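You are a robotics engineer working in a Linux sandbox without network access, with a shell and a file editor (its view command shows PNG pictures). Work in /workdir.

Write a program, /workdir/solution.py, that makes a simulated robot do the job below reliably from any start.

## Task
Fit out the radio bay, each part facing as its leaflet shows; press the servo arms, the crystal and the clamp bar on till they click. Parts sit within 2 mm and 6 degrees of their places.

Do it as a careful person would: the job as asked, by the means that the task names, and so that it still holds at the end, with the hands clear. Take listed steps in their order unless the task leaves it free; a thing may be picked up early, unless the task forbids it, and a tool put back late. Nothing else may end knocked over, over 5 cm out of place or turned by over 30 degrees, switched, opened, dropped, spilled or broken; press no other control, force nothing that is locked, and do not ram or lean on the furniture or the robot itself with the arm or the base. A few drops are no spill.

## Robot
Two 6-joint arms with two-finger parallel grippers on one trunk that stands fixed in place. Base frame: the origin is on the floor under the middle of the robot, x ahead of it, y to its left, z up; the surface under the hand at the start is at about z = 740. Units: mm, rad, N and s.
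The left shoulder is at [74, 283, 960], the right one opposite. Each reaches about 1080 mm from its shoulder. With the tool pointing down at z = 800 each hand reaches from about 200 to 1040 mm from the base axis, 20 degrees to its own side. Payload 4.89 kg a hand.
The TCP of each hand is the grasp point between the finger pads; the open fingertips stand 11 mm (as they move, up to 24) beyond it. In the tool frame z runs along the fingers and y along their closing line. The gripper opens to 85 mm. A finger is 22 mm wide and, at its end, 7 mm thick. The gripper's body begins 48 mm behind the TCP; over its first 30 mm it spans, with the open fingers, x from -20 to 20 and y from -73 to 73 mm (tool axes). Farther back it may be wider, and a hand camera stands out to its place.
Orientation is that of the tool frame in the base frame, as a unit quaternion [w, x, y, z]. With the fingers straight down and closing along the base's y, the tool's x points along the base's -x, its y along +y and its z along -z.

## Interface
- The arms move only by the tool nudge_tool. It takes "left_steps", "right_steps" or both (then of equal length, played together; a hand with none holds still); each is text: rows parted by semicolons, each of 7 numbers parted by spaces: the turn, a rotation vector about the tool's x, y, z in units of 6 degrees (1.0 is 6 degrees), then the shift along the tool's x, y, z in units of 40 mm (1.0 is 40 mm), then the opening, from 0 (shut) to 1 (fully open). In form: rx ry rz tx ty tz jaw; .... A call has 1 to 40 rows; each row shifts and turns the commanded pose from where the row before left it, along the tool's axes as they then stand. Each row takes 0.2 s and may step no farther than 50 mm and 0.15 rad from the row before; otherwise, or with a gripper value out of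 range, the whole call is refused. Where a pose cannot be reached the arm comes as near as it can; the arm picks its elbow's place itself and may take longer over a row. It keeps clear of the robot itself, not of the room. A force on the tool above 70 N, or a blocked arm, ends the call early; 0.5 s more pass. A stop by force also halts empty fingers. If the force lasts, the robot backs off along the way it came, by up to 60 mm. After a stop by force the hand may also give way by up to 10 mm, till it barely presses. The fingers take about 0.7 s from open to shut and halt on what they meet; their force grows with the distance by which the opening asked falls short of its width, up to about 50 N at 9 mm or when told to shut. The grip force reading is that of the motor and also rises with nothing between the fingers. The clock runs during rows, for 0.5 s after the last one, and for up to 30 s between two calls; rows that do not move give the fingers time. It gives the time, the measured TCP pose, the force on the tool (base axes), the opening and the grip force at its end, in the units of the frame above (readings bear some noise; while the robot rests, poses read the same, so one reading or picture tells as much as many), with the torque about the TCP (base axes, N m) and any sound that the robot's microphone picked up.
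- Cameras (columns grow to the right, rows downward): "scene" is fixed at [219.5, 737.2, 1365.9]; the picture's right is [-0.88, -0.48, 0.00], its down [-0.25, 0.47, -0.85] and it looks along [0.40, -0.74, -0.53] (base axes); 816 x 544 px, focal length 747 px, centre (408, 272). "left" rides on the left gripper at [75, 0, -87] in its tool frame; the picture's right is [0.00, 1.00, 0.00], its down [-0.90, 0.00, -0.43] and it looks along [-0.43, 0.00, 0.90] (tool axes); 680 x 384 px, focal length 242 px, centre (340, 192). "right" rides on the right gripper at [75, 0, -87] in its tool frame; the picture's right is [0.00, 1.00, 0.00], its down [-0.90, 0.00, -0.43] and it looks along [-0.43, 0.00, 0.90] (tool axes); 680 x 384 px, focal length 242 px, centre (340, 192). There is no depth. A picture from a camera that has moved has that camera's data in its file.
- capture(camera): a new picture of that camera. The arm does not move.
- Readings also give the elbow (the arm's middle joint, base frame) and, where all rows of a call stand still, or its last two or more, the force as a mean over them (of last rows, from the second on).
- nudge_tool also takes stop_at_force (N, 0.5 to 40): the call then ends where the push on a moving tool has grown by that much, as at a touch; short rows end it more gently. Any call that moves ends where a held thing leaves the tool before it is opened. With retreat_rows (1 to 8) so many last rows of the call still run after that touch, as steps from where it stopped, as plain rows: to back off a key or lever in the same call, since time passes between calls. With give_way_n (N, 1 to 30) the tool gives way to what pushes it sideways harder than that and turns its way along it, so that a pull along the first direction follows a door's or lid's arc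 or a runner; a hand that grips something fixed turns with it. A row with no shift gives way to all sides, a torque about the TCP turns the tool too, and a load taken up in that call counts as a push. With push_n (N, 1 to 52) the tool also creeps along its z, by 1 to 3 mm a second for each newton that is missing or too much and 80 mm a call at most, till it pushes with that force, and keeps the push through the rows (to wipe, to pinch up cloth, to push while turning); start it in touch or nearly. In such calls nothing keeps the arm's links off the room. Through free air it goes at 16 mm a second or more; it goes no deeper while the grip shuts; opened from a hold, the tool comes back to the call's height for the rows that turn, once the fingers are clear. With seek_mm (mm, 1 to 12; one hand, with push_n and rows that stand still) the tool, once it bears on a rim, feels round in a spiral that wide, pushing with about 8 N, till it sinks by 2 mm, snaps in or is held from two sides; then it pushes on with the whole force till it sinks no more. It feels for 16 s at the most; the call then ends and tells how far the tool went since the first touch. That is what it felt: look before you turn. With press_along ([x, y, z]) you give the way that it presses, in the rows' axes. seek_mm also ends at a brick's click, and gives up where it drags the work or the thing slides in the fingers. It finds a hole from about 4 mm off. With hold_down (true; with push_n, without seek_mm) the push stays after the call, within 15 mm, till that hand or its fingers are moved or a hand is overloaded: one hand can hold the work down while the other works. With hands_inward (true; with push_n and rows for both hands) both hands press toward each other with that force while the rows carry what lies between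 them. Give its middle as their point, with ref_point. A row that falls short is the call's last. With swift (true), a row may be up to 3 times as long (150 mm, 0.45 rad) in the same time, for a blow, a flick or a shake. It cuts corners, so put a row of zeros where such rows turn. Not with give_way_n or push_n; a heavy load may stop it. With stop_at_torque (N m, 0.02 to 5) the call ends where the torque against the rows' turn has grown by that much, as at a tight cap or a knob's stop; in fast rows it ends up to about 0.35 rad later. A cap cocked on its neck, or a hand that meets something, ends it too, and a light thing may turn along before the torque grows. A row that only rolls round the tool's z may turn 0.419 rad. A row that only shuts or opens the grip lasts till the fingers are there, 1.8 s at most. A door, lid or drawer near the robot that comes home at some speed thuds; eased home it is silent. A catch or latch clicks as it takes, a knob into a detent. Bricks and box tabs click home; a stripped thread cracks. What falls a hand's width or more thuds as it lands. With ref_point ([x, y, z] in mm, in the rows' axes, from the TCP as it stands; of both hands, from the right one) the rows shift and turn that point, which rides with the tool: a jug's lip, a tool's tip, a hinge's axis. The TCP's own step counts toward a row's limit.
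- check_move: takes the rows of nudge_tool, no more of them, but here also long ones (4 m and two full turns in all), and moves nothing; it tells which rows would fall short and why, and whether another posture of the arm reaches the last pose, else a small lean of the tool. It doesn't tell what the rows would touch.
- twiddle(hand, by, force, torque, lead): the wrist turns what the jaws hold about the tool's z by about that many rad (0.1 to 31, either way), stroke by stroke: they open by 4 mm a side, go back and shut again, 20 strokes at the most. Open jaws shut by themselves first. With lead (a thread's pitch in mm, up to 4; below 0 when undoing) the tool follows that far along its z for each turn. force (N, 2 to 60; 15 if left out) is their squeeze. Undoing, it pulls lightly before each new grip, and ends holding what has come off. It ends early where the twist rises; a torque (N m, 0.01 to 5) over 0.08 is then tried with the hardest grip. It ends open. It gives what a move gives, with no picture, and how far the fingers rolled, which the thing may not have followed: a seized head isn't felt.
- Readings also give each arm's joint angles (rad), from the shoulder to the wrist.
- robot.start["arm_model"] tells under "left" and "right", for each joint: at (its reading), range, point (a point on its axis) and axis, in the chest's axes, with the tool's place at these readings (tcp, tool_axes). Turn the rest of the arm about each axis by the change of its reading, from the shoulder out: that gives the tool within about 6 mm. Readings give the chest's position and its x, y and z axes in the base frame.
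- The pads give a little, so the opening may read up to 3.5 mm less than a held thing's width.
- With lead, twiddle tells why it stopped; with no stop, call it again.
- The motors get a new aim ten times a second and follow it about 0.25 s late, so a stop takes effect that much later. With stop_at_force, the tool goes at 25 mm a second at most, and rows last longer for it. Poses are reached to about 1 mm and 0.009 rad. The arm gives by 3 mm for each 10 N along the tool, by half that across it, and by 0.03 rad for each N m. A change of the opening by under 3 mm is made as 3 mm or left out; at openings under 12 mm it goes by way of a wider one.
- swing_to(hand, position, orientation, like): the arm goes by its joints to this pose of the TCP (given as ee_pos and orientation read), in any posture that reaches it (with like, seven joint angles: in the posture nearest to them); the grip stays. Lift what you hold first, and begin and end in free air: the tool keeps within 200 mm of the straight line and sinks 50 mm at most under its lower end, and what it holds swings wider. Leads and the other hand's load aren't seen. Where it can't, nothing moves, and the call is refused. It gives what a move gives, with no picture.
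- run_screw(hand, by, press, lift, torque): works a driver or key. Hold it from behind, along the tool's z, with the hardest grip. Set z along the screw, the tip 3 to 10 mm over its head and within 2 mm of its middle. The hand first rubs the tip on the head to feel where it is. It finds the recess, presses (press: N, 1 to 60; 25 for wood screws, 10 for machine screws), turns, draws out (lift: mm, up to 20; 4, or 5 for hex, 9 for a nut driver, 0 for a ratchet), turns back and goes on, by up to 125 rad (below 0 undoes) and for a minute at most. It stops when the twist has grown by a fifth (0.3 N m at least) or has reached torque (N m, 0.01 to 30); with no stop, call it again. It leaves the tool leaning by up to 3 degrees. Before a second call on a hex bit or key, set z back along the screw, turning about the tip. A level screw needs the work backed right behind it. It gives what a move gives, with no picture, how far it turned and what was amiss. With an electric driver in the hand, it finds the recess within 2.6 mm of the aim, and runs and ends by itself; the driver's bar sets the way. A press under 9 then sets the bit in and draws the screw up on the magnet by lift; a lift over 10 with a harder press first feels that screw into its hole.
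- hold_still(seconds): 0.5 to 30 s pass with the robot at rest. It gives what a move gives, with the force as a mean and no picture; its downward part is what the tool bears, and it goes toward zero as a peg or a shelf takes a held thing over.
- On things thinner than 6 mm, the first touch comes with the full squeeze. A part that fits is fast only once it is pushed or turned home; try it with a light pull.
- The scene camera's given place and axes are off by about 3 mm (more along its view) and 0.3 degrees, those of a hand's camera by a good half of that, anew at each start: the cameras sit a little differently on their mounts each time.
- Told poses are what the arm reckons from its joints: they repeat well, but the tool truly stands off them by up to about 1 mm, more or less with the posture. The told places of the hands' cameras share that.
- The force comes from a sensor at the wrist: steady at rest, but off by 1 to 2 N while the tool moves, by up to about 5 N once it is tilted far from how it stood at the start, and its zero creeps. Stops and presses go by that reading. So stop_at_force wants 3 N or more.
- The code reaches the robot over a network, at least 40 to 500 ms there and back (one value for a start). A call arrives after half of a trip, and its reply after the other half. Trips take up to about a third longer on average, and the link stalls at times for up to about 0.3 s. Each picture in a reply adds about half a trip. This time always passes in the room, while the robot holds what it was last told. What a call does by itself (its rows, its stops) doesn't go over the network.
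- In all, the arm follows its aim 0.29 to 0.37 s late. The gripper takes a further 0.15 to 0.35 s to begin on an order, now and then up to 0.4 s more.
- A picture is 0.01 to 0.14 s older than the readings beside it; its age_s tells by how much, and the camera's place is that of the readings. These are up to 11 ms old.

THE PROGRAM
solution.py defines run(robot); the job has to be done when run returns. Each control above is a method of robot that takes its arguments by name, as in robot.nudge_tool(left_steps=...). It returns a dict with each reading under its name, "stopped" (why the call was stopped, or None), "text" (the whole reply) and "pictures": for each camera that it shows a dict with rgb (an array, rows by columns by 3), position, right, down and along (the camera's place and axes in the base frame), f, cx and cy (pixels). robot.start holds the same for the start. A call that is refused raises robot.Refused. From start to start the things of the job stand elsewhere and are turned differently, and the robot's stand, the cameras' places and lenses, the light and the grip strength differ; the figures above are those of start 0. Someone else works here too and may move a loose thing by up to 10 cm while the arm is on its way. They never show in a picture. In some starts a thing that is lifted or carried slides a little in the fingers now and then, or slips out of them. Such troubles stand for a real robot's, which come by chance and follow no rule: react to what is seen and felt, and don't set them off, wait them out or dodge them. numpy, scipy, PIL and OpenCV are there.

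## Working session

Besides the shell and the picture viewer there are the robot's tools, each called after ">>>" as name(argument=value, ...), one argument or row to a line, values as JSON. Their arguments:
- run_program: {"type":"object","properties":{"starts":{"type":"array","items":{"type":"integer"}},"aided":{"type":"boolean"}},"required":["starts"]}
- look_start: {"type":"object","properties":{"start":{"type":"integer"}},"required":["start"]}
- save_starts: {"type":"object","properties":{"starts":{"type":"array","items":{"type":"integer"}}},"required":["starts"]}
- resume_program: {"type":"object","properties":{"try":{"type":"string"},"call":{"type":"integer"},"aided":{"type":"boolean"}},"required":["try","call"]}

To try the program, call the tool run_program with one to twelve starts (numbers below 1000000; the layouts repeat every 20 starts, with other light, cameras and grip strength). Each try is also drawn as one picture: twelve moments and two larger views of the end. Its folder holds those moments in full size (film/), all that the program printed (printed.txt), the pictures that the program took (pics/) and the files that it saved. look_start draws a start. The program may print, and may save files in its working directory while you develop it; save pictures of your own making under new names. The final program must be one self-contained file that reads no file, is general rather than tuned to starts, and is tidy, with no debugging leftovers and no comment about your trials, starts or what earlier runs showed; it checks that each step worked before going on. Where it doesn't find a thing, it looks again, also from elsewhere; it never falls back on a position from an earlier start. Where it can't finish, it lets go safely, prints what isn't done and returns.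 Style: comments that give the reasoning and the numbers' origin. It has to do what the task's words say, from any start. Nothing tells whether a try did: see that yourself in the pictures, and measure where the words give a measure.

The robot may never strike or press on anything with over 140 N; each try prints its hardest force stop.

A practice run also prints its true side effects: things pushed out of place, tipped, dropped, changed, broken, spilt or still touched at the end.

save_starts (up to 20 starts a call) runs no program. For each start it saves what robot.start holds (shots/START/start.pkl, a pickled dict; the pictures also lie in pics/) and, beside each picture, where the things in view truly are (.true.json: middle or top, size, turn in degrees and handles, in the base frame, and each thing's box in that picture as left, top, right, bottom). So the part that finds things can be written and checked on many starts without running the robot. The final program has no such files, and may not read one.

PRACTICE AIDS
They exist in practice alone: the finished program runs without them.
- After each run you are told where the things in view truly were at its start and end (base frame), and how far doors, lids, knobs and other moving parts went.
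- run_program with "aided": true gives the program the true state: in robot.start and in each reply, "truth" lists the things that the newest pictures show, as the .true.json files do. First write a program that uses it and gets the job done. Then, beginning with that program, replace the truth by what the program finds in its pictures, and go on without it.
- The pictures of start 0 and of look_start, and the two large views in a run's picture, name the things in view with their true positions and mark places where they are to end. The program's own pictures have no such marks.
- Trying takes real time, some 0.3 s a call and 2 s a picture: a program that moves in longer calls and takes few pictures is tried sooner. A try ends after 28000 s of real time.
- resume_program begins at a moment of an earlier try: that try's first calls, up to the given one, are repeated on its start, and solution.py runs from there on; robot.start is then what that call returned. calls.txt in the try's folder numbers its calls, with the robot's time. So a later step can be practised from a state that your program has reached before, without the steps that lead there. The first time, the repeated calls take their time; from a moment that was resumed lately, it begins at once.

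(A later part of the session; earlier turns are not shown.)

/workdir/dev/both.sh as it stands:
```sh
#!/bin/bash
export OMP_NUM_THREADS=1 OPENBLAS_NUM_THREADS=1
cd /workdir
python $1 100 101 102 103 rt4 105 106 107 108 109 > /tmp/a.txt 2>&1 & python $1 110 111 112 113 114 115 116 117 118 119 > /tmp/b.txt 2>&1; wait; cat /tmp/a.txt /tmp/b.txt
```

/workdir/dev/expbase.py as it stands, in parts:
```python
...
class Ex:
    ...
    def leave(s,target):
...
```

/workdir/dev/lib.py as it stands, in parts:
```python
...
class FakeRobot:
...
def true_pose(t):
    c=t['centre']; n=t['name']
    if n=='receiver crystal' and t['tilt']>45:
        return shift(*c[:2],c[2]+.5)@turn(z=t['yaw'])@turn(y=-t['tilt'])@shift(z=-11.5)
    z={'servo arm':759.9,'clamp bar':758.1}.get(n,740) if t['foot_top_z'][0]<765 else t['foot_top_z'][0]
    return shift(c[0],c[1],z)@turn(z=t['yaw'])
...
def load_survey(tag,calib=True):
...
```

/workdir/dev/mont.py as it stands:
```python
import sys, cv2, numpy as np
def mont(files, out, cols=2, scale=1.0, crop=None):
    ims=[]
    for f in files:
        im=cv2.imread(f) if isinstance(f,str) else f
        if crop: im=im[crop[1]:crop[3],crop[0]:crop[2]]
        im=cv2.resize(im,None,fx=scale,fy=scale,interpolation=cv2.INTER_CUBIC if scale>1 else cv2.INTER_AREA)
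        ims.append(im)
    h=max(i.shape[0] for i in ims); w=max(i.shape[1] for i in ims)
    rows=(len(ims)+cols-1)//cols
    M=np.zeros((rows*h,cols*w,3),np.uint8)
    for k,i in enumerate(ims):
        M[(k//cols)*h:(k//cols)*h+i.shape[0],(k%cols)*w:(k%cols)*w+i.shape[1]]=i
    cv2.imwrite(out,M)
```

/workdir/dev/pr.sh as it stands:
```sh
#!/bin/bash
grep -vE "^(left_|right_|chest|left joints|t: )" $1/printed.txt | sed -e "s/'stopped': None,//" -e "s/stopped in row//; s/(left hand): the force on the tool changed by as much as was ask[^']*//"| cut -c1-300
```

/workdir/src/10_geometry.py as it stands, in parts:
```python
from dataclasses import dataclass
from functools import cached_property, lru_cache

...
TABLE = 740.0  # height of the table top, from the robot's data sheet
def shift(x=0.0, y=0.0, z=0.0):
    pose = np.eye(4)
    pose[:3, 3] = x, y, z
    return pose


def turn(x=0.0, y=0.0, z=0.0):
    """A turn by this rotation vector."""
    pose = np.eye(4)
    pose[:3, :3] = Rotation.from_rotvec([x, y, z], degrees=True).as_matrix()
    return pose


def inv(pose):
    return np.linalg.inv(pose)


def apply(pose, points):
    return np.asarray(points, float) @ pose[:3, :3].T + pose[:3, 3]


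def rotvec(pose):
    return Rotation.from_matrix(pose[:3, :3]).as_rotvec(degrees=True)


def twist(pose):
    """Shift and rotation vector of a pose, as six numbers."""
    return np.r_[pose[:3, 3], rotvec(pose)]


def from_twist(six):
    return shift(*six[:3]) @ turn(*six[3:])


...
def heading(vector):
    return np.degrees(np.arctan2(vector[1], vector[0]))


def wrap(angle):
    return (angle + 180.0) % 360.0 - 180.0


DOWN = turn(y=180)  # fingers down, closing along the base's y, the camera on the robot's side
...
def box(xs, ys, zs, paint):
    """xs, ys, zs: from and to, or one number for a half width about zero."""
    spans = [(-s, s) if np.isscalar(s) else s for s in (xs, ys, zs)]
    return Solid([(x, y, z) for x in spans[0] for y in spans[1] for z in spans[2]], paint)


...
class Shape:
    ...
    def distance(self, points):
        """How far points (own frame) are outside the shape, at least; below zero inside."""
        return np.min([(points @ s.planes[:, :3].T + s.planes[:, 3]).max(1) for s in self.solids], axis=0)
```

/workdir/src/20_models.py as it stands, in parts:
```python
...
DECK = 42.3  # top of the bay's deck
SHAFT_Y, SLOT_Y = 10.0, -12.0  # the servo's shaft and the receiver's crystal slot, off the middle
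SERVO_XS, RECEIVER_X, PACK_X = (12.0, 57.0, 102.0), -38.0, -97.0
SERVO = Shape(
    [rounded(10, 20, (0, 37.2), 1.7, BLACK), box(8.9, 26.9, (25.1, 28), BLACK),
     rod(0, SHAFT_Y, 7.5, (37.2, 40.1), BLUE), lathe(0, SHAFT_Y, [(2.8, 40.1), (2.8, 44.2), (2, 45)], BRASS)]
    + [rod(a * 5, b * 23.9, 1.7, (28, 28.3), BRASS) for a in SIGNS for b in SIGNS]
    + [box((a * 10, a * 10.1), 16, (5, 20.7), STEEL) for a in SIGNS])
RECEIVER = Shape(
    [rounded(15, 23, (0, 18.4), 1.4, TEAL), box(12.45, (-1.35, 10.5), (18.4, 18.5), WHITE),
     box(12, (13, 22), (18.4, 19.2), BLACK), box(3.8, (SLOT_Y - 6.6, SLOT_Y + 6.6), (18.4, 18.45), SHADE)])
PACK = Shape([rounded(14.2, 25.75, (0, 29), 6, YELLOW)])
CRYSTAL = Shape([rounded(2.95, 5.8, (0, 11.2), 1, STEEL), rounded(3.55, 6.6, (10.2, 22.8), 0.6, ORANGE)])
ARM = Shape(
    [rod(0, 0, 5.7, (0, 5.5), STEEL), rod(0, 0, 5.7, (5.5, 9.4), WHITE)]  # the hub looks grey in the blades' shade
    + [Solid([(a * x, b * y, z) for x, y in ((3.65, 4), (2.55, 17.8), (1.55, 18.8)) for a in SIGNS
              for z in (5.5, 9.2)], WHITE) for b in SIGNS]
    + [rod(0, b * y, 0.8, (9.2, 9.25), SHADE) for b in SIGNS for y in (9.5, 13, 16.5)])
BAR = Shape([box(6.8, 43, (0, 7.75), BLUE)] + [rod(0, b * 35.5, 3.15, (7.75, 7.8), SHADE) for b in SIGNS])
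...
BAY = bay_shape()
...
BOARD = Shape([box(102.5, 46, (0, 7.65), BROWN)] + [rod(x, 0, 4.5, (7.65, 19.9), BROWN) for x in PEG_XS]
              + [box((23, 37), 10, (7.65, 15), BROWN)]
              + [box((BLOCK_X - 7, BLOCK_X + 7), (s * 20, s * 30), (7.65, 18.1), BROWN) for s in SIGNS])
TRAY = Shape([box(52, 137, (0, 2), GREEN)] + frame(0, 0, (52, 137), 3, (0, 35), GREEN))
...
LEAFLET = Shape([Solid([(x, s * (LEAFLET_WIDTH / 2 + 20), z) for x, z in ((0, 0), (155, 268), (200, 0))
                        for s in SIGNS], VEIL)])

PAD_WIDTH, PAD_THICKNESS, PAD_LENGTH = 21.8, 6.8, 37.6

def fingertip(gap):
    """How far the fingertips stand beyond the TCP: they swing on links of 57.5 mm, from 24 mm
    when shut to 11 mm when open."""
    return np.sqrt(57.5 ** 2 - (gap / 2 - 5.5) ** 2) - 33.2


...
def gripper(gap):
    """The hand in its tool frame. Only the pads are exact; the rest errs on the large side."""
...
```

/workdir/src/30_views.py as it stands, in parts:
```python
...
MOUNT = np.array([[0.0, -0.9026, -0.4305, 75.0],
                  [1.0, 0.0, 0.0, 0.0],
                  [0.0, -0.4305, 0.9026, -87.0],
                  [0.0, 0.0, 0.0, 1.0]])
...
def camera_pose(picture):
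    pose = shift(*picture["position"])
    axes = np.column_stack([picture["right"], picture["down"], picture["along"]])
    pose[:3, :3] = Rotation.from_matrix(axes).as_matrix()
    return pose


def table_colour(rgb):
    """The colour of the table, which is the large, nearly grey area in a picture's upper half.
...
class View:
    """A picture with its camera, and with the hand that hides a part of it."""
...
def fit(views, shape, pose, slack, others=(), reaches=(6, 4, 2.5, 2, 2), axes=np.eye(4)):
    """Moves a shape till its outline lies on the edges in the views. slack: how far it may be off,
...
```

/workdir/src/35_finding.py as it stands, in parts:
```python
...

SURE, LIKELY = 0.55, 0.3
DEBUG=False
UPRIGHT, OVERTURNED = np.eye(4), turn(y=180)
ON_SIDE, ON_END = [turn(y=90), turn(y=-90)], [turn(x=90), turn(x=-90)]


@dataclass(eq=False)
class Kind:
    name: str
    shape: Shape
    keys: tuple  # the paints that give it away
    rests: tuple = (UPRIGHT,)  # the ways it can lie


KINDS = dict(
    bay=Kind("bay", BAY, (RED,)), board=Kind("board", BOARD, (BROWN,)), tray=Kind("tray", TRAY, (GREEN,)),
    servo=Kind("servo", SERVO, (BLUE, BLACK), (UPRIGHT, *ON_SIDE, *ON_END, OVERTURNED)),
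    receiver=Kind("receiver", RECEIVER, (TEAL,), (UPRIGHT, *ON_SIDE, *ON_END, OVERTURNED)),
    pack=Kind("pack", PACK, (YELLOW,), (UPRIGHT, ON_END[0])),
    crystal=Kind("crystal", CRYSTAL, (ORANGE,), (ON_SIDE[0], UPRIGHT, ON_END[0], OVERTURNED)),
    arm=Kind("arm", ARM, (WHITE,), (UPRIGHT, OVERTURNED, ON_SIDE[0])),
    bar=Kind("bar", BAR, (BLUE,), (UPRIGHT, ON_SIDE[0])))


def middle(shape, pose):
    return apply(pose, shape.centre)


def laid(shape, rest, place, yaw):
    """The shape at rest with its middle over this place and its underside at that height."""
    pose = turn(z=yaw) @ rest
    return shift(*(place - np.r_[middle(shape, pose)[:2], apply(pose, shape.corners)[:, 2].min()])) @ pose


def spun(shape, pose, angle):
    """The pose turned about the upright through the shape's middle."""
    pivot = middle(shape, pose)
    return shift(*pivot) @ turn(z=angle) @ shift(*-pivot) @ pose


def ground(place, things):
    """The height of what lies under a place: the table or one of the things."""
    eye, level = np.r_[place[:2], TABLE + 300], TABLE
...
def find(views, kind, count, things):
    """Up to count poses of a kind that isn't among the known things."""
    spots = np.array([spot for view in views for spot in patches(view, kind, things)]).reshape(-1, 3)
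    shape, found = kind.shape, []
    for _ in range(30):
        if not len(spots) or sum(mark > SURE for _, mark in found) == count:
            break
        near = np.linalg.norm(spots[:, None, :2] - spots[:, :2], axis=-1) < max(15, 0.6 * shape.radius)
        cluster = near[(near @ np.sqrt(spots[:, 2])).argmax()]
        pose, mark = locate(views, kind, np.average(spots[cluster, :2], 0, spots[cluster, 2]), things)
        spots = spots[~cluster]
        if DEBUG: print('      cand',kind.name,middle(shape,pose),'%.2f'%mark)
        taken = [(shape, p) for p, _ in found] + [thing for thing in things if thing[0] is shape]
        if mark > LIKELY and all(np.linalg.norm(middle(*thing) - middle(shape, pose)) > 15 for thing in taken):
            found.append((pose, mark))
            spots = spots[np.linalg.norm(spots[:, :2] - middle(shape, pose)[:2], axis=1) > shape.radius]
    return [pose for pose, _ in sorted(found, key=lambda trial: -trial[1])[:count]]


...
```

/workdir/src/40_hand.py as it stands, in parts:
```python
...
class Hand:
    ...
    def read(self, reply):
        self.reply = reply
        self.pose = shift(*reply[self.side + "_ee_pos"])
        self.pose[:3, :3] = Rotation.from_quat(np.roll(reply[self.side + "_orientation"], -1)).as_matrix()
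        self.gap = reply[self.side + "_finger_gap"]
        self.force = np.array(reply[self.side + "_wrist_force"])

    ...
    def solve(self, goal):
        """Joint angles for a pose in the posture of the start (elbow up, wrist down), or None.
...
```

```bash
cd /workdir && python - <<'E'
exec(open('/workdir/dev/lib.py').read())
r=FakeRobot(0)
for s in ('left','right'):
    h=Hand(r,s); print(r.start['arm_model'][s]); print(h.points,h.axes,h.pose[:3,3],sep='\n')
    t=time.time()
    for k in range(20): j=h.solve(shift(700,0,800)@turn(z=30*k)@DOWN)
    print((time.time()-t)/20)
E
cat dev/exp3.py | head -80
```

```text
{'at': [-0.10245, 0.05131, 0.00017, 1.65806, 1.71199, 1.57149, -0.10158], 'range': [[-2.96706, 2.96706], [-1.65806, 1.95477], [0.0, 0.0], [0.03491, 2.86234], [-1.15192, 4.76475], [-2.96706, 2.96706], [-3.05433, 3.05433]], 'point': [[60.0, 420.0, 0.0], [74.1, 282.7, 0.0], [74.1, 282.7, 0.0], [82.4, 415.3, 424.4], [468.6, 454.9, 370.3], [481.6, 328.6, 370.3], [581.3, 338.9, 270.5]], 'axis': [[0.0, 0.0, -1.0], [-0.1022, 0.9948, 0.0], [0.0, 0.0, 0.0], [-0.1022, 0.9948, 0.0], [0.1022, -0.9948, 0.0], [0.9948, 0.1022, 0.0025], [-0.0024, -0.001, 1.0]], 'slides': [False, False, False, False, False, False, False], 'tcp': [581.7, 339.1, 128.5], 'tool_axes': [[-1.0, -0.0007, -0.0024], [-0.0007, 1.0, 0.001], [0.0024, 0.001, -1.0]]}
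[[  59.8  419.9  960.1]
 [  73.9  282.6  960.1]
 [  82.2  415.2 1384.5]
 [ 468.4  454.8 1330.4]
 [ 481.4  328.5 1330.4]
 [ 581.1  338.8 1230.6]]
[[ 0.    0.   -1.  ]
 [-0.1   0.99  0.  ]
 [-0.1   0.99  0.  ]
 [ 0.1  -0.99  0.  ]
 [ 0.99  0.1   0.  ]
 [-0.   -0.    1.  ]]
[ 581.8  339.1 1088.4]
0.003408336639404297
{'at': [0.14818, 0.0082, 0.0, 1.82247, 1.82998, 1.57062, 0.14853], 'range': [[-2.96706, 2.96706], [-1.65806, 1.95477], [0.0, 0.0], [0.03491, 2.86234], [-1.15192, 4.76475], [-2.96706, 2.96706], [-3.05433, 3.05433]], 'point': [[60.0, -420.0, 0.0], [39.6, -283.5, 0.0], [39.6, -283.5, 0.0], [62.4, -412.6, 425.0], [437.1, -356.6, 324.2], [418.3, -231.0, 324.2], [517.2, -216.2, 224.2]], 'axis': [[0.0, 0.0, 1.0], [-0.1477, 0.989, 0.0], [0.0, 0.0, 0.0], [-0.1477, 0.989, 0.0], [0.1477, -0.989, 0.0], [-0.989, -0.1477, 0.0007], [-0.0007, 0.0, -1.0]], 'slides': [False, False, False, False, False, False, False], 'tcp': [517.1, -216.2, 82.1], 'tool_axes': [[-1.0, 0.0002, 0.0007], [0.0002, 1.0, 0.0], [-0.0007, 0.0, -1.0]]}
[[  59.8 -420.1  960.1]
 [  39.4 -283.6  960.1]
 [  62.2 -412.7 1385.1]
 [ 436.9 -356.7 1284.3]
 [ 418.1 -231.1 1284.3]
 [ 517.  -216.3 1184.3]]
[[ 0.    0.    1.  ]
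 [-0.15  0.99  0.  ]
 [-0.15  0.99  0.  ]
 [ 0.15 -0.99  0.  ]
 [-0.99 -0.15  0.  ]
 [-0.    0.   -1.  ]]
[ 517.1 -216.  1042.2]
0.0011774659156799316
def align(e,goal,n=4):
    h=e.h; h.move(goal,2); out=[]
    for k in range(n):
        err=twist(inv(goal)@h.pose); out.append(err[[0,1,5]])
        aim=shift(*(goal[:3,3]-h.pose[:3,3]))@h.aim
        h.follow([shift(z=2.5)@aim,aim],2)
    print('   align',*out,twist(inv(goal)@h.pose))
def tips(e,top,goal,forces):
    h=e.h
    h.grip(e.width+10); h.move(over(h.aim,h.pose[2,3]+45),3); e.sync(); h.grip(0)
    g=goal.copy(); g[:3,3]=top+[0,0,24]
    h.move(shift(z=5)@g,2); h.move(shift(z=-3)@g,step=3,stop_at_force=5); e.say('tips touch',g)
    e.press(g,forces)
    h.move(over(h.aim,h.pose[2,3]+25),3); e.sync()
def run2(e):
    h=e.h;T=e.T
    e.pick('standard servo',SERVO,tp(T['standard servo'][2]),20,27.5)
    tg=shift(12,0,DECK-25.1); g=e.hover(tg,25.1)
    align(e,shift(z=27)@g,8)
    h.move(shift(y=1.5)@h.aim,2); e.say('off',g)
    h.move(shift(z=-3)@shift(y=1.5)@g,step=3,stop_at_force=12,give_way_n=2); e.say('give way',g)
    h.follow([],4,push_n=10,give_way_n=1); e.say('push',g)
    sv=e.leave(tg)
    e.pick('servo arm',ARM,tp(T['servo arm'][0],759.9),11.4,2.5)
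    tg=inv(e.bay)@sv@shift(0,SHAFT_Y,40.6); g=e.hover(tg,4.5)
    align(e,shift(z=7)@g,4)
    h.move(shift(1.5,1.2,6.5)@g,2); h.follow([],4,push_n=10,seek_mm=3); e.say('seek',g)
    v=e.look('seeked'); held=v.tool@e.H
    p2,share=fit([v],ARM,held,[1,1,1,5,5,1]); print('   held',twist(inv(held)@p2),share)
    tips(e,apply(e.bay@tg,[0,0,9.4]),g,[10,15,20,30,50])
    e.leave(tg)
    e.pick('radio receiver',RECEIVER,tp(T['radio receiver'][0]),30,7.5)
    tg=shift(RECEIVER_X,0,DECK); g=e.hover(tg,5.2)
    align(e,shift(z=8)@g,3); h.move(shift(z=-11)@h.aim,step=3,stop_at_force=5); e.say('touch',g)
    rc=e.leave(tg)
    t=T['receiver crystal'][0]
    lying=shift(t['centre'][0],t['centre'][1],743.5)@turn(z=t['yaw'])@turn(y=-90)@shift(z=-11.5)
    c=apply(lying,[0,0,15]); zc=lying[:3,2]
    base=shift(*c)@turn(z=heading(-zc))@turn(y=-50)@DOWN@turn(z=170)@turn(z=10)
    tool=base@shift(z=-(fingertip(13.2)-6)); tool[2,3]+=7.5
    print('tool axes',tool[:3,2],tool[:3,0],zc, h.solve(tool))
    # turn the crystal first, the roll is at its end here
    e.pick('receiver crystal',CRYSTAL,lying,13.2,0,G=inv(lying)@(shift(*c[:2],740+1.5+24)@turn(z=heading(-zc))@DOWN))
    new=shift(640,250,0)@turn(z=150)@shift(-lying[0,3],-lying[1,3],0)@lying
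    goal=new@inv(e.H); e.travel(shift(z=10)@goal); h.move(shift(z=-3)@goal,step=3,stop_at_force=4); e.say('touch',goal); h.grip(24); h.move(h.aim@shift(z=-40),2)
    lying=new; c=apply(lying,[0,0,15]); zc=lying[:3,2]
    base=shift(*c)@turn(z=heading(-zc))@turn(y=-50)@DOWN@turn(z=180)
    tool=base@shift(z=-(fingertip(13.2)-6)); tool[2,3]+=2.5
    low=apply(tool,gripper(13).corners)[:,2].min(); tool[2,3]+=741-low; print('raised by',741-low)
    print('tool axes',tool[:3,2],tool[:3,0],zc, h.solve(tool))
    e.pick('receiver crystal',CRYSTAL,lying,13.2,0,G=inv(lying)@tool)
    h.move(over(h.aim,850),2)
    stand=shift(600,280,740)@turn(z=heading(zc)+180)
    goal=stand@inv(e.H); print('stand axes',goal[:3,2],goal[:3,0],h.solve(goal))
    e.travel(shift(z=10)@goal)
    v=e.look('crystal held',H=e.H); held=v.tool@e.H
    p2,share=fit([v],CRYSTAL,held,[1,1,1,2,2,2]); print('   held',twist(inv(held)@p2),share)
    h.move(shift(z=-3)@goal,step=3,stop_at_force=4); e.say('touch',goal)
    h.grip(24); h.move(h.aim@shift(z=-40),2); e.look('stood')
    print([t for t in e.truth if 'crystal' in t['name']])
    e.pick('receiver crystal',CRYSTAL,stand,13.2,13,flip=-90)
    h.move(over(h.aim,850),2)
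    tg=inv(e.bay)@rc@shift(0,SLOT_Y,8)@turn(z=0); g=e.hover(tg,10.5)
    e.probe(g,10.5,[(0,0),(.5,0),(1,0),(1.5,0),(2.2,0),(-1,0),(-1.5,0),(0,1),(0,1.5),(0,-1),(0,-1.5)])
    h.move(shift(1.5,1.2,12)@g,2); h.follow([],4,push_n=8,seek_mm=3); e.say('seek',g)
    v=e.look('seeked'); held=v.tool@e.H
    p2,share=fit([v],CRYSTAL,held,[1,1,1,5,5,5]); print('   held',twist(inv(held)@p2),share)
    e.press(g,[8,12,16,20])
    tips(e,apply(e.bay@tg,[0,0,22.8]),g,[10,20,30,50])
    e.leave(tg)
    e.pick('receiver pack',PACK,tp(T['receiver pack'][0]),28.5,9.5)
    tg=shift(PACK_X,0,DECK); g=e.hover(tg,7.1)
    e.probe(g,7.1,[(1.5,0),(2.2,0),(0,1.5),(0,2.2)])
    h.move(shift(z=9)@g,2); h.move(shift(z=-3)@g,step=3,stop_at_force=5); e.say('touch',g)
    e.leave(tg)
    e.pick('clamp bar',BAR,tp(T['clamp bar'][0],758.1),13.6,2.5)
    tg=shift(PACK_X,0,71.6); g=e.hover(tg,11.3)
    e.probe(g,11.3,[(0,0),(1,0),(1.5,0),(2.2,0),(3,0),(0,1),(0,1.5),(0,2.2)])
    h.move(shift(z=13)@g,2); h.move(shift(z=-3)@g,step=3,stop_at_force=5); e.say('touch',g)
    e.press(g,[8,12,16,20])
```

```bash
cd /workdir && dev/pr.sh runs/008_start2 | cut -c1-230 | sed -n '1,34p;66,95p'; ls runs/008_start2/pics | head -5; df -h . | tail -1
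```

```text
pads [-0.22 -0.47  0.22  0.   -0.   -0.  ] 1.0
bay [-0.02  0.32 -0.89  0.1  -0.06 -0.16] 0.9444283846008986
standard servo seen [ 0.01 -0.34 -0.17 -0.    0.    0.29] 0.9513274336283186
   down [-0.39 -0.08  0.45  0.   -0.   -0.22] F [-0.4 -0.1  0.9] gap 32.4 { 't': 20.2}
   shut [448.1 306.  791.1] F [-0.4 -0.1  0.8] gap 20.0 { 't': 21.8}
   held [-0.26  0.26 -0.17 -0.4   0.18  0.19] 0.723226659706002
   bay [ 0.11 -0.18 -0.2  -0.2  -0.1   0.02] 0.8959223852571906
   align [-0.06 -0.43  0.26] [0.2  0.18 0.26] [-0.52  0.64  0.26] [ 0.04 -0.63  0.26] [0.49 0.4  0.26] [-0.27 -0.34  0.26] [-0.37 -0.35  0.26] [0.   0.17 0.26] [-0.1   0.16 -0.61  0.24 -0.02  0.26]
   off [  0.1    1.02 -27.52   0.24  -0.02   0.26] F [ 0.   0.5 -0.2] gap 20.0 { 't': 45.2}
   give way [-0.02  0.57 -0.72  0.12  0.21  0.26] F [-0.5  0.5  8.3] gap 20.0 { 't': 48.2}
   push [-0.32  0.55 -0.72  0.12  0.21  0.26] F [-0.5 -0.6  8.9] gap 20.0 { 't': 49.8}
   open [695.8 -17.3 808.3] F [0.1 0.2 0.6] gap 29.6 { 't': 51.7}
   sync [ 0.49  0.56  5.09  0.12 -0.11  0.  ]
   final [-0.47 -0.02  0.3  -0.55  0.42 -0.15] 0.9489381914289446
   truth [-213.82 -250.8    23.29] -119.0 0 [740.0, 785.0]
   truth [ -39.29 -284.57   22.74] 36.0 0 [740.0, 785.0]
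   truth [12.06  0.2  40.06] -87.0 0 [757.0, 802.0]
   sync [ 1.1  -0.8  -0.1  -0.34 -0.34 -0.57]
servo arm seen [-0.28  0.12 -0.   -0.    0.   -0.69] 0.9384615384615385
   down [-0.48 -0.07 -0.31 -0.35 -0.46 -0.23] F [0.  0.  0.6] gap 23.1 { 't': 64.9}
   shut [536.6 172.2 787.1] F [-0.3  0.2  0.3] gap 11.6 { 't': 66.3}
   held [-0.07 -0.09 -0.07 -0.34 -0.02  0.17] 0.73188844498209
   bay [-0.27  0.17  0.19  0.01  0.01 -0.02] 0.9103104312912845
   align [-1.38  0.44 -0.35] [ 0.53  0.33 -0.35] [ 0.43  0.33 -0.35] [-0.14 -0.3  -0.35] [-0.14 -0.3  -0.03 -0.17 -0.19 -0.35]
   seek [-0.    0.92 -1.31  0.39  0.51 -0.11] F [-1.2 -0.5  1.5] gap 11.6 {'stopped': ' 4 (left hand): it sank and bears again, or is held from two sides; the comm', 't': 99.2, 'the left tool went since the first touch': [-2.2, -1
   held [ 0.02 -0.07  0.03 -0.71 -0.11  0.  ] 0.7481011485265011
   tips touch [-0.47 -0.1  -0.99  0.17  0.04 -0.12] F [0.2 0.5 1.5] gap 0.0 {'stopped': ' 3 ', 't': 107.0}
   push 10 [-0.76 -0.32 -0.59  0.06 -0.07 -0.12] F [-2.3  1.9 10.7] gap 0.0 { 't': 108.6}
   push 15 [-0.65 -0.33  0.61  0.06 -0.07 -0.12] F [-3.6  2.7 13.7] gap 0.0 { 't': 110.2, 'heard': 'snap'}
   push 20 [-0.65 -0.43  0.71  0.06 -0.07 -0.12] F [-4.9  3.4 20. ] gap 0.0 { 't': 111.9}
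   push 30 [-0.64 -0.63  0.91  0.06 -0.07 -0.12] F [-7.   4.6 30. ] gap 0.0 { 't': 113.5}
   push 50 [-0.74 -0.64  1.11  0.41 -0.18 -0.12] F [-12.    4.4  49.1] gap 0.0 { 't': 115.1}
   sync [ 0.02  0.4  24.3  -0.46  0.22  0.  ]
   open [707.3 -16.8 829.2] F [0.  0.2 0.5] gap 22.0 { 't': 118.2}
receiver crystal seen [ 0.01  0.01 -0.    0.   -0.    0.19] 0.972661496202334
   down [ 0.2  -0.48 -0.11  0.06  0.22  0.24] F [-0.1  0.2  0.9] gap 24.8 { 't': 227.4}
   shut [600.4 280.3 777.5] F [-0.5  0.5  0.8] gap 13.7 { 't': 229.0}
   sync [ 0.68  0.46  0.4  -0.16 -0.05 -0.21]
   held [ 0.23 -0.27  0.04 -0.07  0.02  0.03] 0.20488560993098867
   bay [ 0.03 -0.3  -0.05  0.02  0.22  0.05] 0.8259724127141471
   off (0, 0) at [-0.67 -0.24] [-0.31 -0.12 -8.06 -0.07 -0.25 -0.19] F [-0.5  0.7  1.3] gap 13.7 {'stopped': ' 5 ', 't': 246.0}
   off (0.5, 0) at [-0.49  0.08] [-0.24  0.06 -3.96  0.16  0.16 -0.19] F [ 0.5 -0.5  1.4] gap 13.7 {'stopped': ' 6 ', 't': 251.1}
   sync [ 0.38 -0.79  0.46  0.16  0.17  0.38]
   off (1, 0) at [-0.53 -1.02] [-1.19 -0.47 -8.46  0.08  0.24  0.38] F [-0.2  0.4  0.8] gap 13.7 {'stopped': ' 5 ', 't': 255.7}
   off (1.5, 0) at [-1.35 -0.67] [-1.09 -0.47 -8.36 -0.07 -0.25 -0.19] F [-0.3  1.   1.3] gap 13.7 {'stopped': ' 5 ', 't': 260.4}
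   off (2.2, 0) at [-2.08 -0.21] [-2.01 -0.03 -9.17 -0.07 -0.25 -0.19] F [-0.2  0.6  1. ] gap 13.7 {'stopped': ' 5 ', 't': 265.1}
   off (-1, 0) at [ 0.32 -0.07] [ 0.29 -0.17 -7.45  0.08  0.24  0.38] F [ 0.3  0.1 -0.3] gap 13.7 {'stopped': ' 5 ', 't': 269.8, 'heard': 'snap'}
   sync [ 0.52  0.91 -0.26  0.08 -0.08  0.  ]
   off (-1.5, 0) at [ 1.17 -0.93] [ 1.   -0.42 -6.24 -0.23 -0.25 -0.1 ] F [ 1.5 -1.9 -0.7] gap 13.7 {'stopped': ' 5 ', 't': 274.6}
   sync [ 0.76 -0.85  0.07  0.31  0.33 -0.  ]
   off (0, 1) at [-0.15  1.19] [-0.47  0.9  -6.87  0.08  0.08 -0.11] F [-1.6 -0.3  1.6] gap 13.7 {'stopped': ' 6 ', 't': 279.5}
   off (0, 1.5) at [0.12 1.72] [ 0.02  1.02 -6.77  0.24  0.41 -0.11] F [-1.3 -0.1  1.3] gap 13.7 {'stopped': ' 5 ', 't': 284.3}
   sync [ 0.87  0.39 -0.47 -0.08  0.08 -0.  ]
   off (0, -1) at [-0.73 -0.94] [-0.3  -0.73 -2.85 -0.39 -0.26  0.14] F [0.6 0.8 1.9] gap 13.7 {'stopped': ' 6 ', 't': 289.3}
   off (0, -1.5) at [ 0.05 -2.49] [ 0.02 -2.51 -8.31 -0.    0.16  0.22] F [ 0.2 -0.1  1.3] gap 13.7 {'stopped': ' 4 ', 't': 293.9}
   seek [-0.66 -1.45 -2.84 -1.21  0.04 -0.36] F [1.2 0.2 1.7] gap 13.7 {'stopped': ' 4 (left hand): it sank and bears again, or is held from two sides; the comm', 't': 304.6, 'the left tool went since the first touch': [-2.5, -1.4
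   held [ 0.16 -0.34  0.03 -0.76 -0.46 -0.83] 0.29431722213681133
   push 8 [-0.58 -1.14 -2.74 -1.21  0.04 -0.36] F [-0.1  1.1  7. ] gap 13.7 { 't': 306.5}
   push 12 [-0.59 -0.94 -2.64 -1.21  0.04 -0.36] F [-1.   1.4 10.7] gap 13.7 { 't': 308.1}
   push 16 [-0.59 -0.94 -2.54 -1.38  0.2  -0.36] F [-0.4  3.3 14.6] gap 13.7 { 't': 309.7}
   push 20 [-0.7  -0.84 -2.45 -1.46  0.12 -0.36] F [-1.6  4.1 20.4] gap 13.7 { 't': 311.3}
   sync [ 0.16 -0.67  9.7  -0.    0.    0.  ]
   tips touch [ 0.15  0.69 -2.82  0.01 -0.16  0.14] F [-0.3  0.1  1.7] gap 0.0 {'stopped': ' 3 ', 't': 320.0}
   push 10 [ 0.04  0.89 -2.52 -0.07 -0.25  0.14] F [-1.9  0.5 10.5] gap 0.0 { 't': 321.6}
000_left.json
000_left.png
000_right.json
000_right.png
000_scene.json
/dev/vda        252G  2.3G   79G   3% /
```

```bash
cd /workdir && python - <<'E'
s=open('src/35_finding.py').read()
a=s.index('SURE, LIKELY'); b=s.index('def middle(')
s=s[:a]+'''SURE, LIKELY = 0.55, 0.3  # qualities: a clean match has 0.6 to 0.9, a chance one 0.2 at most


'''+s[b:]
s=s.replace("        if DEBUG: print('      cand',kind.name,middle(shape,pose),'%.2f'%mark)\n","")
open('src/35_finding.py','w').write(s)

s=open('src/20_models.py').read()
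s=s.replace('''PAD_WIDTH, PAD_THICKNESS''','''UPRIGHT, OVERTURNED = np.eye(4), turn(y=180)
ON_SIDE, ON_END = (turn(y=90), turn(y=-90)), (turn(x=90), turn(x=-90))


class Hold:
    """Where a part can be pinched: along which of its axes, and the box whose faces take the pads."""

    def __init__(self, axis, xs, ys, zs):
        corners = box(xs, ys, zs, VEIL).corners
        low, high = corners.min(0), corners.max(0)
        self.axis, self.centre, self.half = axis, (low + high) / 2, (high - low) / 2
        self.width = 2 * self.half[axis]
        self.face = np.stack(np.meshgrid(*np.linspace(low, high, 11).T), -1).reshape(-1, 3)


@dataclass(eq=False)
class Kind:
    name: str
    shape: Shape
    keys: tuple  # the paints that give it away
    rests: tuple = (UPRIGHT,)  # the ways it can lie, the usual one first
    holds: tuple = ()  # the first one leaves the part free to go into its place
    entry: float = 0.0  # how high over its seat it meets the rim of its place
    yaws: tuple = (0,)  # the turns that leave it facing the same
    clicks: bool = False


bay_kind, board_kind, tray_kind = Kind("bay", BAY, (RED,)), Kind("board", BOARD, (BROWN,)), Kind("tray", TRAY, (GREEN,))
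ANY_WAY = (UPRIGHT, *ON_SIDE, *ON_END, OVERTURNED)
servo = Kind("servo", SERVO, (BLUE, BLACK), ANY_WAY,
             (Hold(0, 10, 11, (27.5, 37.2)), Hold(1, 8.9, 26.9, (25.1, 28))), 25.1)
receiver = Kind("receiver", RECEIVER, (TEAL,), ANY_WAY,
                (Hold(0, 15, 11, (7.5, 17)), Hold(1, 11, 23, (2, 17))), 5.2)
pack = Kind("pack", PACK, (YELLOW,), (UPRIGHT, ON_END[0]),
            (Hold(0, 14.2, 11, (9.5, 23)), Hold(1, 8, 25.75, (6, 23))), 7.1, (0, 180))
crystal = Kind("crystal", CRYSTAL, (ORANGE,), (ON_SIDE[0], UPRIGHT, ON_END[0], OVERTURNED),
               (Hold(1, 3.5, 6.6, (13, 22.8)), Hold(0, 3.55, 6.6, (10.5, 22.8))), 7.6, (0, 180), True)
arm = Kind("servo arm", ARM, (WHITE,), (UPRIGHT, OVERTURNED, ON_SIDE[0]),
           (Hold(0, 5.7, 1.5, (2.5, 9.4)), Hold(1, 1.5, 18.8, (5.5, 9.2))), 4.5, (0, 180), True)
bar = Kind("clamp bar", BAR, (BLUE,), (UPRIGHT, ON_SIDE[0]), (Hold(0, 6.8, 11, (2.5, 7.75)),), 11.0, (0, 180), True)


@dataclass(eq=False)
class Place:
    kind: Kind
    seat: np.ndarray  # the part's pose when home, in the bay or on its host
    host: "Place" = None
    found: np.ndarray = None  # once filled: the part's pose in the bay, as measured


def leaflet_steps():
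    """The places in the order of the leaflet's steps. The middle servo faces the other way."""
    servos = [Place(servo, shift(x, 0, DECK - servo.entry) @ turn(z=yaw)) for x, yaw in zip(SERVO_XS, (0, 180, 0))]
    arms = [Place(arm, shift(0, SHAFT_Y, 40.6), host) for host in servos]
    radio = Place(receiver, shift(RECEIVER_X, 0, DECK))
    return [*servos, *arms, radio, Place(crystal, shift(0, SLOT_Y, 10.85), radio),
            Place(pack, shift(PACK_X, 0, DECK)), Place(bar, shift(PACK_X, 0, 72.3))]


PAD_WIDTH, PAD_THICKNESS''',1)
open('src/20_models.py','w').write(s)
E
cat > src/40_hand.py <<'E'


# ------------------------------------------------------------------------------------------------
# One arm with its hand and camera
# ------------------------------------------------------------------------------------------------

OPEN = 85.0


class Mishap(Exception):
    """A step went otherwise than planned; the job goes on after a fresh look."""


def between(a, b, step=40.0, angle=8.0):
    """Poses on the straight way from a (left out) to b. The defaults are safely inside a row's
    limits of 50 mm and 0.15 rad."""
    six = twist(inv(a) @ b)
    count = int(max(np.linalg.norm(six[:3]) / step, np.linalg.norm(six[3:]) / angle)) + 1
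    return [a @ from_twist(six * (k + 1) / count) for k in range(count)]


class Hand:
    def __init__(self, robot, side):
        self.robot, self.side = robot, side
        self.sign = 1 if side == "left" else -1
        self.mount, self.white = MOUNT, None
        self.snaps = 0  # clicks heard so far
        self.read(robot.start)
        self.aim, self.jaw = self.pose, OPEN  # what the hand was last told; rows count from there
        self.rests = 1  # how many readings the aim has been checked against
        model = robot.start["arm_model"][side]
        self.turning = [i for i, axis in enumerate(model["axis"]) if any(axis)]
        self.at, self.range, points, self.axes = (np.array(model[key])[self.turning]
                                                  for key in ("at", "range", "point", "axis"))
        self.points = points + robot.start["chest position"]  # the chest's axes are the base's
        self.home = self.pose

    def read(self, reply):
        self.reply = reply
        self.pose = shift(*reply[self.side + "_ee_pos"])
        self.pose[:3, :3] = Rotation.from_quat(np.roll(reply[self.side + "_orientation"], -1)).as_matrix()
        self.gap = reply[self.side + "_finger_gap"]
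        self.force = np.array(reply[self.side + "_wrist_force"])
        self.snaps += "snap" in str(reply.get("heard"))

    def chain(self, joints):
        """The tool's pose at these joint angles, and each joint's point and axis."""
        pose, points, axes = np.eye(4), [], []
        turns = Rotation.from_rotvec(self.axes * (joints - self.at)[:, None]).as_matrix()
        for point, axis, rotation in zip(self.points, self.axes, turns):
            points.append(apply(pose, point))
            axes.append(pose[:3, :3] @ axis)
            link = shift(*(point - rotation @ point))
            link[:3, :3] = rotation
            pose = pose @ link
        return pose @ self.home, np.array(points), np.array(axes)

    def solve(self, goal, margin=0.02):
        """Joint angles for a pose in the posture of the start (elbow up, wrist down), or None.
        margin (rad) is kept from the joints' ends and from the stretched arm."""
        joints = self.at.copy()
        for _ in range(30):
            pose, points, axes = self.chain(joints)
            miss = np.r_[goal[:3, 3] - pose[:3, 3], np.radians(rotvec(goal @ inv(pose)))]
            if np.linalg.norm(miss * [1, 1, 1, 200, 200, 200]) < 0.5:
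                joints[5] = np.radians(wrap(np.degrees(joints[5])))
                inside = (joints > self.range[:, 0] + margin) & (joints < self.range[:, 1] - margin)
                return joints if inside.all() and joints[2] > 0.1 + 2 * margin and np.sin(joints[4]) > 0.3 else None
            jacobian = np.vstack([np.cross(axes, pose[:3, 3] - points).T, axes.T])
            step = np.linalg.lstsq(jacobian, miss, rcond=None)[0]
            joints += step / max(1.0, np.abs(step[:5]).max() / 0.4)
        return None

    def limb(self, tool, joints):
        """Balls (x, y, z, radius) that enclose forearm and wrist."""
        line = [*self.chain(joints)[1][2:5], apply(tool, [0, 0, -242])]
        return np.array([[*(a + k * (b - a)), 62] for a, b in zip(line, line[1:]) for k in (0.25, 0.5, 0.75, 1)])

    def follow(self, poses, settle=0, **options):
        """Plays poses as rows, then stands still for some rows. Tells whether all were played."""
        rows = []
        for pose in list(poses) + [None] * settle:
            six = np.zeros(6) if pose is None else twist(inv(self.aim) @ pose)
            rows.append(" ".join("%.5f" % v for v in (*six[3:] / 6, *six[:3] / 40, self.jaw / OPEN)))
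            self.aim = self.aim @ from_twist(six)
        for k in range(0, len(rows), 40):
            self.read(self.robot.nudge_tool(**{self.side + "_steps": ";".join(rows[k:k + 40])}, **options))
            if self.reply["stopped"] or "push_n" in options or "give_way_n" in options:
                self.aim, self.rests = self.pose, 0
            if self.reply["stopped"]:
                return False
        return True

    def go(self, poses, **options):
        """A move through free air. Each reading at rest strays by about 0.3 mm from the aim, so
        after a touch has left the aim in doubt, it is drawn to the running mean of the readings."""
        if not self.follow(poses, 2, **options):
            raise Mishap("the %s hand was stopped: %s" % (self.side, self.reply["stopped"]))
        off = twist(inv(self.aim) @ self.pose)
        self.rests = 1 if np.linalg.norm(off[:3]) > 2 else min(self.rests + 1, 4)
        self.aim = self.aim @ from_twist(off / self.rests)

    def move(self, goal, step=40.0, **options):
        self.go(between(self.aim, goal, step), **options)

    def lower(self, goal, force, **options):
        """Goes toward a pose till it meets that force. Tells whether it did."""
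        return not self.follow(between(self.aim, goal, 3.0), stop_at_force=force, **options)

    def push(self, force, **options):
        """Presses straight down."""
        self.follow([], 4, push_n=force, press_along=[float(-v) for v in self.aim[2, :3]], **options)
        if not self.reply["stopped"]:  # the aim stays sunk by what arm and pads give: 0.47 mm a newton
            self.aim = shift(z=-0.47 * max(self.force[2], 0)) @ self.pose

    def grip(self, gap):
        """Sets the opening; a row that does nothing else lasts till the fingers are there."""
        self.jaw = min(gap, OPEN)
        self.follow([], 1)

    def look(self):
        picture = self.robot.capture(camera=self.side)["pictures"][self.side]
        if self.white is None:  # the exposure stays the same, and the first view is mostly table
            self.white = table_colour(picture["rgb"])
        # The camera's axes are told more finely than the tool's, its place less well than the TCP.
        tool = camera_pose(picture) @ inv(MOUNT)
        tool[:3, 3] = self.pose[:3, 3]
        return View(picture, tool @ self.mount, self.white, tool, self.gap)

    def calibrate(self, views):
        """The camera sits a millimetre or two off its told place; the pads in its views show how."""
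        fixed = [copy(view) for view in views]
        for view in fixed:
            view.pose, view.fingers = MOUNT, (view.fingers[0], np.eye(4))
        pads, _ = fit(fixed, fixed[0].fingers[0], np.eye(4), [1.5, 1.5, 1.5, 0, 0, 0])
        self.mount = inv(pads) @ MOUNT
        for view in views:
            view.pose = view.tool @ self.mount
E
sed -i 's/^from dataclasses/from copy import copy\nfrom dataclasses/' src/10_geometry.py
cat > src/50_planning.py <<'E'


# ------------------------------------------------------------------------------------------------
# Planning: which hand takes a part how, and where it goes
# ------------------------------------------------------------------------------------------------

CRUISE = TABLE + 95  # all that stands within the work is lower: the posts are 83 mm high
UP = np.array([0.0, 0.0, 1.0])

# Balls (x, y, z, radius; tool frame) round the gripper's body, its camera and the box at its back.
BODY = np.array([(0, 0, z, 46) for z in range(-100, -240, -30)]
                + [(80, 0, -98, 26), (55, 0, -105, 24), (-40, 0, -92, 22), (-40, 0, -120, 22)], float)


@lru_cache(None)
def finger_balls(gap):
    """Points along the edges of the fingers, as balls whose radius is the room to leave."""
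    solids = gripper(gap).solids[:-1]
    return np.vstack([np.insert(s.edges[::2 if s.paint == BLACK else 5, :3], 3, 0.9 if s.paint == BLACK else 2, axis=1)
                      for s in solids])


def moved(pose, balls):
    return np.column_stack([apply(pose, balls[:, :3]), balls[:, 3]])


def is_clear(balls, things):
    """Whether balls keep off the table and the things."""
    if (balls[:, 2] - balls[:, 3]).min() < TABLE:
        return False
    for shape, pose in things:
        points, radii = apply(inv(pose), balls[:, :3]), balls[:, 3]
        near = ((points > shape.low - radii[:, None]) & (points < shape.high + radii[:, None])).all(1)
        if near.any() and (shape.distance(points[near]) < radii[near]).any():
            return False
    return True


def lowest(tool, gap, load=None):
    """The height of the hand's lowest point; load is the held shape and its pose in the tool."""
    balls = moved(tool, np.vstack([finger_balls(round(gap)), BODY]))
    heights = balls[:, 2] - balls[:, 3]
    return min(heights.min(), apply(tool @ load[1], load[0].corners)[:, 2].min()) if load else heights.min()


def raised(tool, gap, load=None):
    return shift(z=max(0.0, CRUISE - lowest(tool, gap, load))) @ tool


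def backed(tool, gap):
    """The tool drawn back along its axis till it is above everything."""
    return tool @ shift(z=max(0.0, CRUISE - lowest(tool, gap)) / tool[2, 2])


def can_stand(hand, tool, gap, things, margin=0.15):
    """Whether an arm reaches this pose and the way to it with its body clear of the things."""
    for pose in (tool, raised(tool, gap), backed(tool, gap)):
        joints = hand.solve(pose, margin) if is_clear(moved(pose, BODY), things) else None
        if joints is None or not is_clear(hand.limb(pose, joints), things):
            return False
    return True


def upward(pose):
    """The part's own axis, with its sign, that points most nearly up."""
    axis = np.abs(pose[2, :3]).argmax()
    return np.eye(3)[axis] * np.sign(pose[2, axis])


def levelled(pose):
    """The least turn of a pose that lays it flat."""
    top = pose[:3, :3] @ upward(pose)
    return turn(*Rotation.align_vectors([UP], [top])[0].as_rotvec(degrees=True)) @ pose


def best_grasp(shape, hold, top, tilt, settings):
    """The tool's pose on a part, coming from its side top, tilted about the pinch, and the opening
    to come with. The fingers must be clear in all settings (pose of the part, things round it).
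    Of the shifts that allow this, the one that puts most of the pads on the part is taken."""
    pinch = np.eye(3)[hold.axis]
    base = np.eye(4)
    base[:3, :3] = np.column_stack([np.cross(top, pinch), pinch, -top])
    base = shift(*hold.centre) @ base @ turn(y=tilt)
    tips = fingertip(hold.width)
    base = base @ shift(z=min(10, np.abs(base[:3, 2]) @ hold.half) - tips)
    face = apply(inv(base), hold.face)
    shifts = [(np.mean((np.abs(face[:, 0] - x) < PAD_WIDTH / 2 + 0.2) & (face[:, 2] < tips + z + 0.01))
               - 0.004 * np.hypot(x, z), x, z) for x in range(-12, 13, 2) for z in np.arange(0, -18, -1.0)]
    for cover, x, z in sorted(shifts, reverse=True):
        grasp = base @ shift(x, 0, z)
        if cover < 0.2:
            return None
        for gap in (hold.width + 12, hold.width + 7):
            if all(is_clear(moved(pose @ grasp, finger_balls(round(width))), things + extra)
                   for pose, things in settings for width, extra in ((hold.width, []), (gap, [(shape, pose)]))):
                return grasp, gap
    return None


@dataclass
class Move:
    hand: Hand
    hold: Hold
    grasp: np.ndarray  # the tool in the part's frame
    gap: float  # the opening on the way in and out
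    goal: np.ndarray  # where the part goes: on the table, or for a final move, from its seat
    final: bool = False


class Planner:
    """Plans the next move of one part, given all other things."""

    def __init__(self, hands, kind, seat, things):
        self.hands, self.kind, self.seat, self.things = hands, kind, seat, things

    def plan(self, pose):
        return self.fitting(pose) or self.turning(pose) or self.shifting(pose)

    def takers(self, pose, grasp, gap, toward):
        """The hands and rolls that can take this grasp, the hand on that side first."""
        for hand in sorted(self.hands, key=lambda hand: -hand.sign * toward):
            for rolled in (grasp, grasp @ turn(z=180)):
                if can_stand(hand, pose @ rolled, gap, self.things):
                    yield hand, rolled

    def fitting(self, pose):
        """Straight into its place, with the hand as upright as can be."""
        hold = self.kind.holds[0]
        for tilt in (0, -12, 12, -24, 24) if upward(pose)[2] > 0 else ():
            moves = []
            for yaw in self.kind.yaws:
                seat = self.seat @ turn(z=yaw)
                found = best_grasp(self.kind.shape, hold, UP, tilt, [(pose, self.things), (seat, self.things)])
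                for hand, grasp in self.takers(pose, *found, pose[1, 3] + 2 * seat[1, 3]) if found else ():
                    if can_stand(hand, seat @ grasp, found[1], self.things):
                        moves.append(Move(hand, hold, grasp, found[1], turn(z=yaw), True))
            if moves:  # with the camera on the robot's side, it sees more of the bay
                return min(moves, key=lambda m: (m.hand is not moves[0].hand, (self.seat @ m.goal @ m.grasp)[0, 0] > 0))
        return None

    def turning(self, pose):
        """A quarter turn toward upright: the hand leans one way to take the part and the other
        way to set it down."""
        shape, top = self.kind.shape, upward(pose)
        for hold in self.kind.holds[::-1] if top[2] <= 0 else ():
            pinch = np.eye(3)[hold.axis]
            for sense in (1, -1):
                new_top = sense * np.cross(top, pinch)
                if new_top[2] <= top[2]:
                    continue
                rest = turn(*Rotation.align_vectors([UP], [new_top])[0].as_rotvec(degrees=True))
                for tilt in (45, 52, 38):
                    trial = laid(shape, rest, np.r_[0, 0, TABLE], 0)
                    found = best_grasp(shape, hold, top, -sense * tilt, [(pose, self.things), (trial, [])])
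                    for hand, grasp in self.takers(pose, *found, pose[1, 3]) if found else ():
                        for goal in self.landings(hand, pose, rest, grasp, found[1]):
                            return Move(hand, hold, grasp, found[1], goal)
        return None

    def shifting(self, pose):
        """As it lies, to a free spot from where it can go on."""
        shape, top = self.kind.shape, upward(pose)
        rest = levelled(pose)
        for tilt in (0, -20, 20, -40, 40):
            for hold in self.kind.holds:
                found = None if top[hold.axis] else best_grasp(
                    shape, hold, top, tilt, [(pose, self.things), (laid(shape, rest, np.r_[0, 0, TABLE], 0), [])])
                for hand, grasp in self.takers(pose, *found, pose[1, 3]) if found else ():
                    for goal in islice(self.landings(hand, pose, rest, grasp, found[1]), 16):
                        if self.fitting(goal) or self.turning(goal):
                            return Move(hand, hold, grasp, found[1], goal)
        return None

    def landings(self, hand, pose, rest, grasp, gap):
        """Poses on free table where this hand can set the part down, the easiest first."""
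        was = heading((pose @ grasp)[:3, 1])
        for spot in self.spots(pose):
            goals = [laid(self.kind.shape, rest, spot, yaw) for yaw in range(0, 360, 45)]
            for goal in sorted(goals, key=lambda goal: abs(wrap(heading((goal @ grasp)[:3, 1]) - was))):
                fingers = moved(goal @ grasp, finger_balls(round(gap)))
                if is_clear(fingers, self.things) and can_stand(hand, goal @ grasp, gap, self.things):
                    yield goal

    def spots(self, pose):
        """Roomy spots in the middle of the table, which both arms reach."""
        grid = np.array([(x, y, TABLE) for x in range(380, 701, 20) for y in range(-240, 281, 20)], float)
        room = np.min([shape.distance(apply(inv(at), grid + 3 * UP)) for shape, at in self.things], axis=0)
        merit = np.minimum(room, 110) - 0.08 * np.linalg.norm(grid - pose[:3, 3], axis=1) - 0.08 * np.abs(grid[:, 1])
        merit[room < self.kind.shape.radius + 20] = -np.inf
        for _ in range(6):
            if merit.max() > -np.inf:
                spot = grid[merit.argmax()]
                merit[np.linalg.norm(grid - spot, axis=1) < 90] = -np.inf
                yield spot
E
sed -i 's/^from functools import cached_property, lru_cache/from functools import cached_property, lru_cache\nfrom itertools import islice/' src/10_geometry.py
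cat > dev/t13.py <<'E'
exec(open('/workdir/dev/lib.py').read())
KIND={'standard servo':servo,'radio receiver':receiver,'receiver pack':pack,'receiver crystal':crystal,'servo arm':arm,'clamp bar':bar}
for tag in sys.argv[1:]:
    V,TR,log=load_survey(tag); r=FakeRobot(0); hands=[Hand(r,'left'),Hand(r,'right')]
    fix=[]
    for t in TR:
        if t['name']=='leaflet': fix.append((LEAFLET,shift(*t['centre'][:2],TABLE)@turn(z=t['yaw']+90)@shift(x=-99)))
        if t['name']=='green scrap tray': fix.append((TRAY,true_pose(t)))
        if t['name']=='small parts board': fix.append((BOARD,true_pose(t)))
        if t['name']=='radio bay': bay=true_pose(t); fix.append((BAY,bay))
    fix.append((Shape([box((-100,170),600,(0,1100),VEIL)]),np.eye(4)))
    loose=[[KIND[t['name']],true_pose(t)] for t in TR if t['name'] in KIND]
    out=tag; t0=time.time()
    for pl in leaflet_steps():
        seat=bay@(pl.host.seat@pl.seat if pl.host else pl.seat)
        part=[p for p in loose if p[0] is pl.kind][0]; loose=[p for p in loose if p is not part]
        out+=' |'+pl.kind.name[-3:]
        for k in range(5):
            m=Planner(hands,pl.kind,seat,fix+[(k.shape,p) for k,p in loose]).plan(part[1])
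            if m is None: out+=' NONE'; break
            tool=part[1]@m.grasp; tilt=np.degrees(np.arccos(min(1,-tool[2,2])))
            tip=apply(m.grasp,[0,0,fingertip(m.hold.width)])
            out+=' %s%s'%(m.hand.side[0],'%.0f'%tilt if tilt>1 else '')
            if m.gap<m.hold.width+10: out+='n'
            if m.final:
                if (seat@m.goal@m.grasp)[0,0]>.5: out+='*'
                if np.abs(tip-m.hold.centre+[0,0,m.hold.half[2]]).max()>.1: out+=str(tip)
                break
            out+='>(%d,%d)'%tuple(m.goal[:2,3]); part[1]=m.goal
            if tag=='102': print(tip)
        fix.append((pl.kind.shape,seat))
    print(out,'%.1fs'%(time.time()-t0),flush=True)
E
dev/both.sh dev/t13.py
```

```text
100 |rvo l |rvo l |rvo l |arm l |arm l |arm r |ver r |tal l45>(400,0) l |ack l |bar l 1.6s
101 |rvo r |rvo r |rvo r |arm r |arm r |arm r |ver r |tal l45>(620,160) l |ack r |bar r 0.9s
[ 3.58  0.   10.16]
102 |rvo l |rvo r |rvo l |arm l |arm l |arm r |ver r |tal l45>(380,20) l |ack l |bar l 0.8s
103 |rvo l |rvo l |rvo l* |arm l |arm l |arm r |ver r |tal r>(471,-171) r45>(380,60) l |ack l |bar l 1.0s
rt4 |rvo l |rvo r |rvo l20>(660,200) r |arm r |arm r |arm r |ver r* |tal r>(371,-92) r45>(380,-100) r |ack r |bar r 1.6s
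105 |rvo l |rvo l |rvo l |arm l |arm l |arm r |ver l |tal r45>(380,40) l |ack l |bar l 0.8s
106 |rvo l |rvo l |rvo l |arm l |arm l |arm l |ver l |tal l38>(400,160) l |ack l |bar l 0.7s
107 |rvo l |rvo l |rvo l |arm l |arm r |arm r |ver r |tal l>(429,125) l45>(420,120) l |ack r |bar l 1.0s
108 |rvo r |rvo l* |rvo r |arm r |arm l |arm r |ver r |tal l>(515,70) l45>(500,60) r |ack r |bar r 0.8s
109 |rvo l |rvo l |rvo l |arm l |arm l |arm l |ver l* |tal l25>(520,-40) l |ack l |bar l 0.7s
110 |rvo l |rvo l |rvo l |arm l |arm l |arm l |ver r |tal r>(604,-230) r45>(600,-220) r |ack r |bar r 1.9s
111 |rvo l |rvo l |rvo r |arm l |arm r |arm r |ver r |tal l45>(400,0) l |ack r12[ 0.   -1.43  9.51] |bar l 0.9s
112 |rvo r |rvo r |rvo r |arm r |arm r |arm r |ver r |tal l45>(620,160) l |ack r |bar r 0.7s
113 |rvo l20>(380,0) r |rvo r |rvo r |arm r |arm r |arm r |ver r |tal r45>(380,0) r |ack r |bar r 1.8s
114 |rvo l |rvo l |rvo l |arm l |arm l |arm l |ver l |tal r45>(500,-100) l |ack l |bar l 0.7s
115 |rvo l |rvo l |rvo l |arm l |arm l |arm r |ver r |tal r45>(660,-200) r |ack l |bar l 0.7s
116 |rvo l |rvo l |rvo l |arm l |arm l |arm l |ver r |tal l45>(640,220) l |ack r |bar r 0.8s
117 |rvo l* |rvo l |rvo l |arm l |arm l |arm l |ver l |tal l>(649,-136) r38>(660,-140) l |ack l |bar l 1.0s
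118 |rvo l* |rvo l |rvo l |arm l |arm l |arm l |ver l |tal l45>(480,-140) l |ack l |bar l 0.8s
119 |rvo l |rvo r |rvo r |arm r |arm r |arm r |ver r |tal l45>(520,120) l |ack r |bar r 0.7s
```

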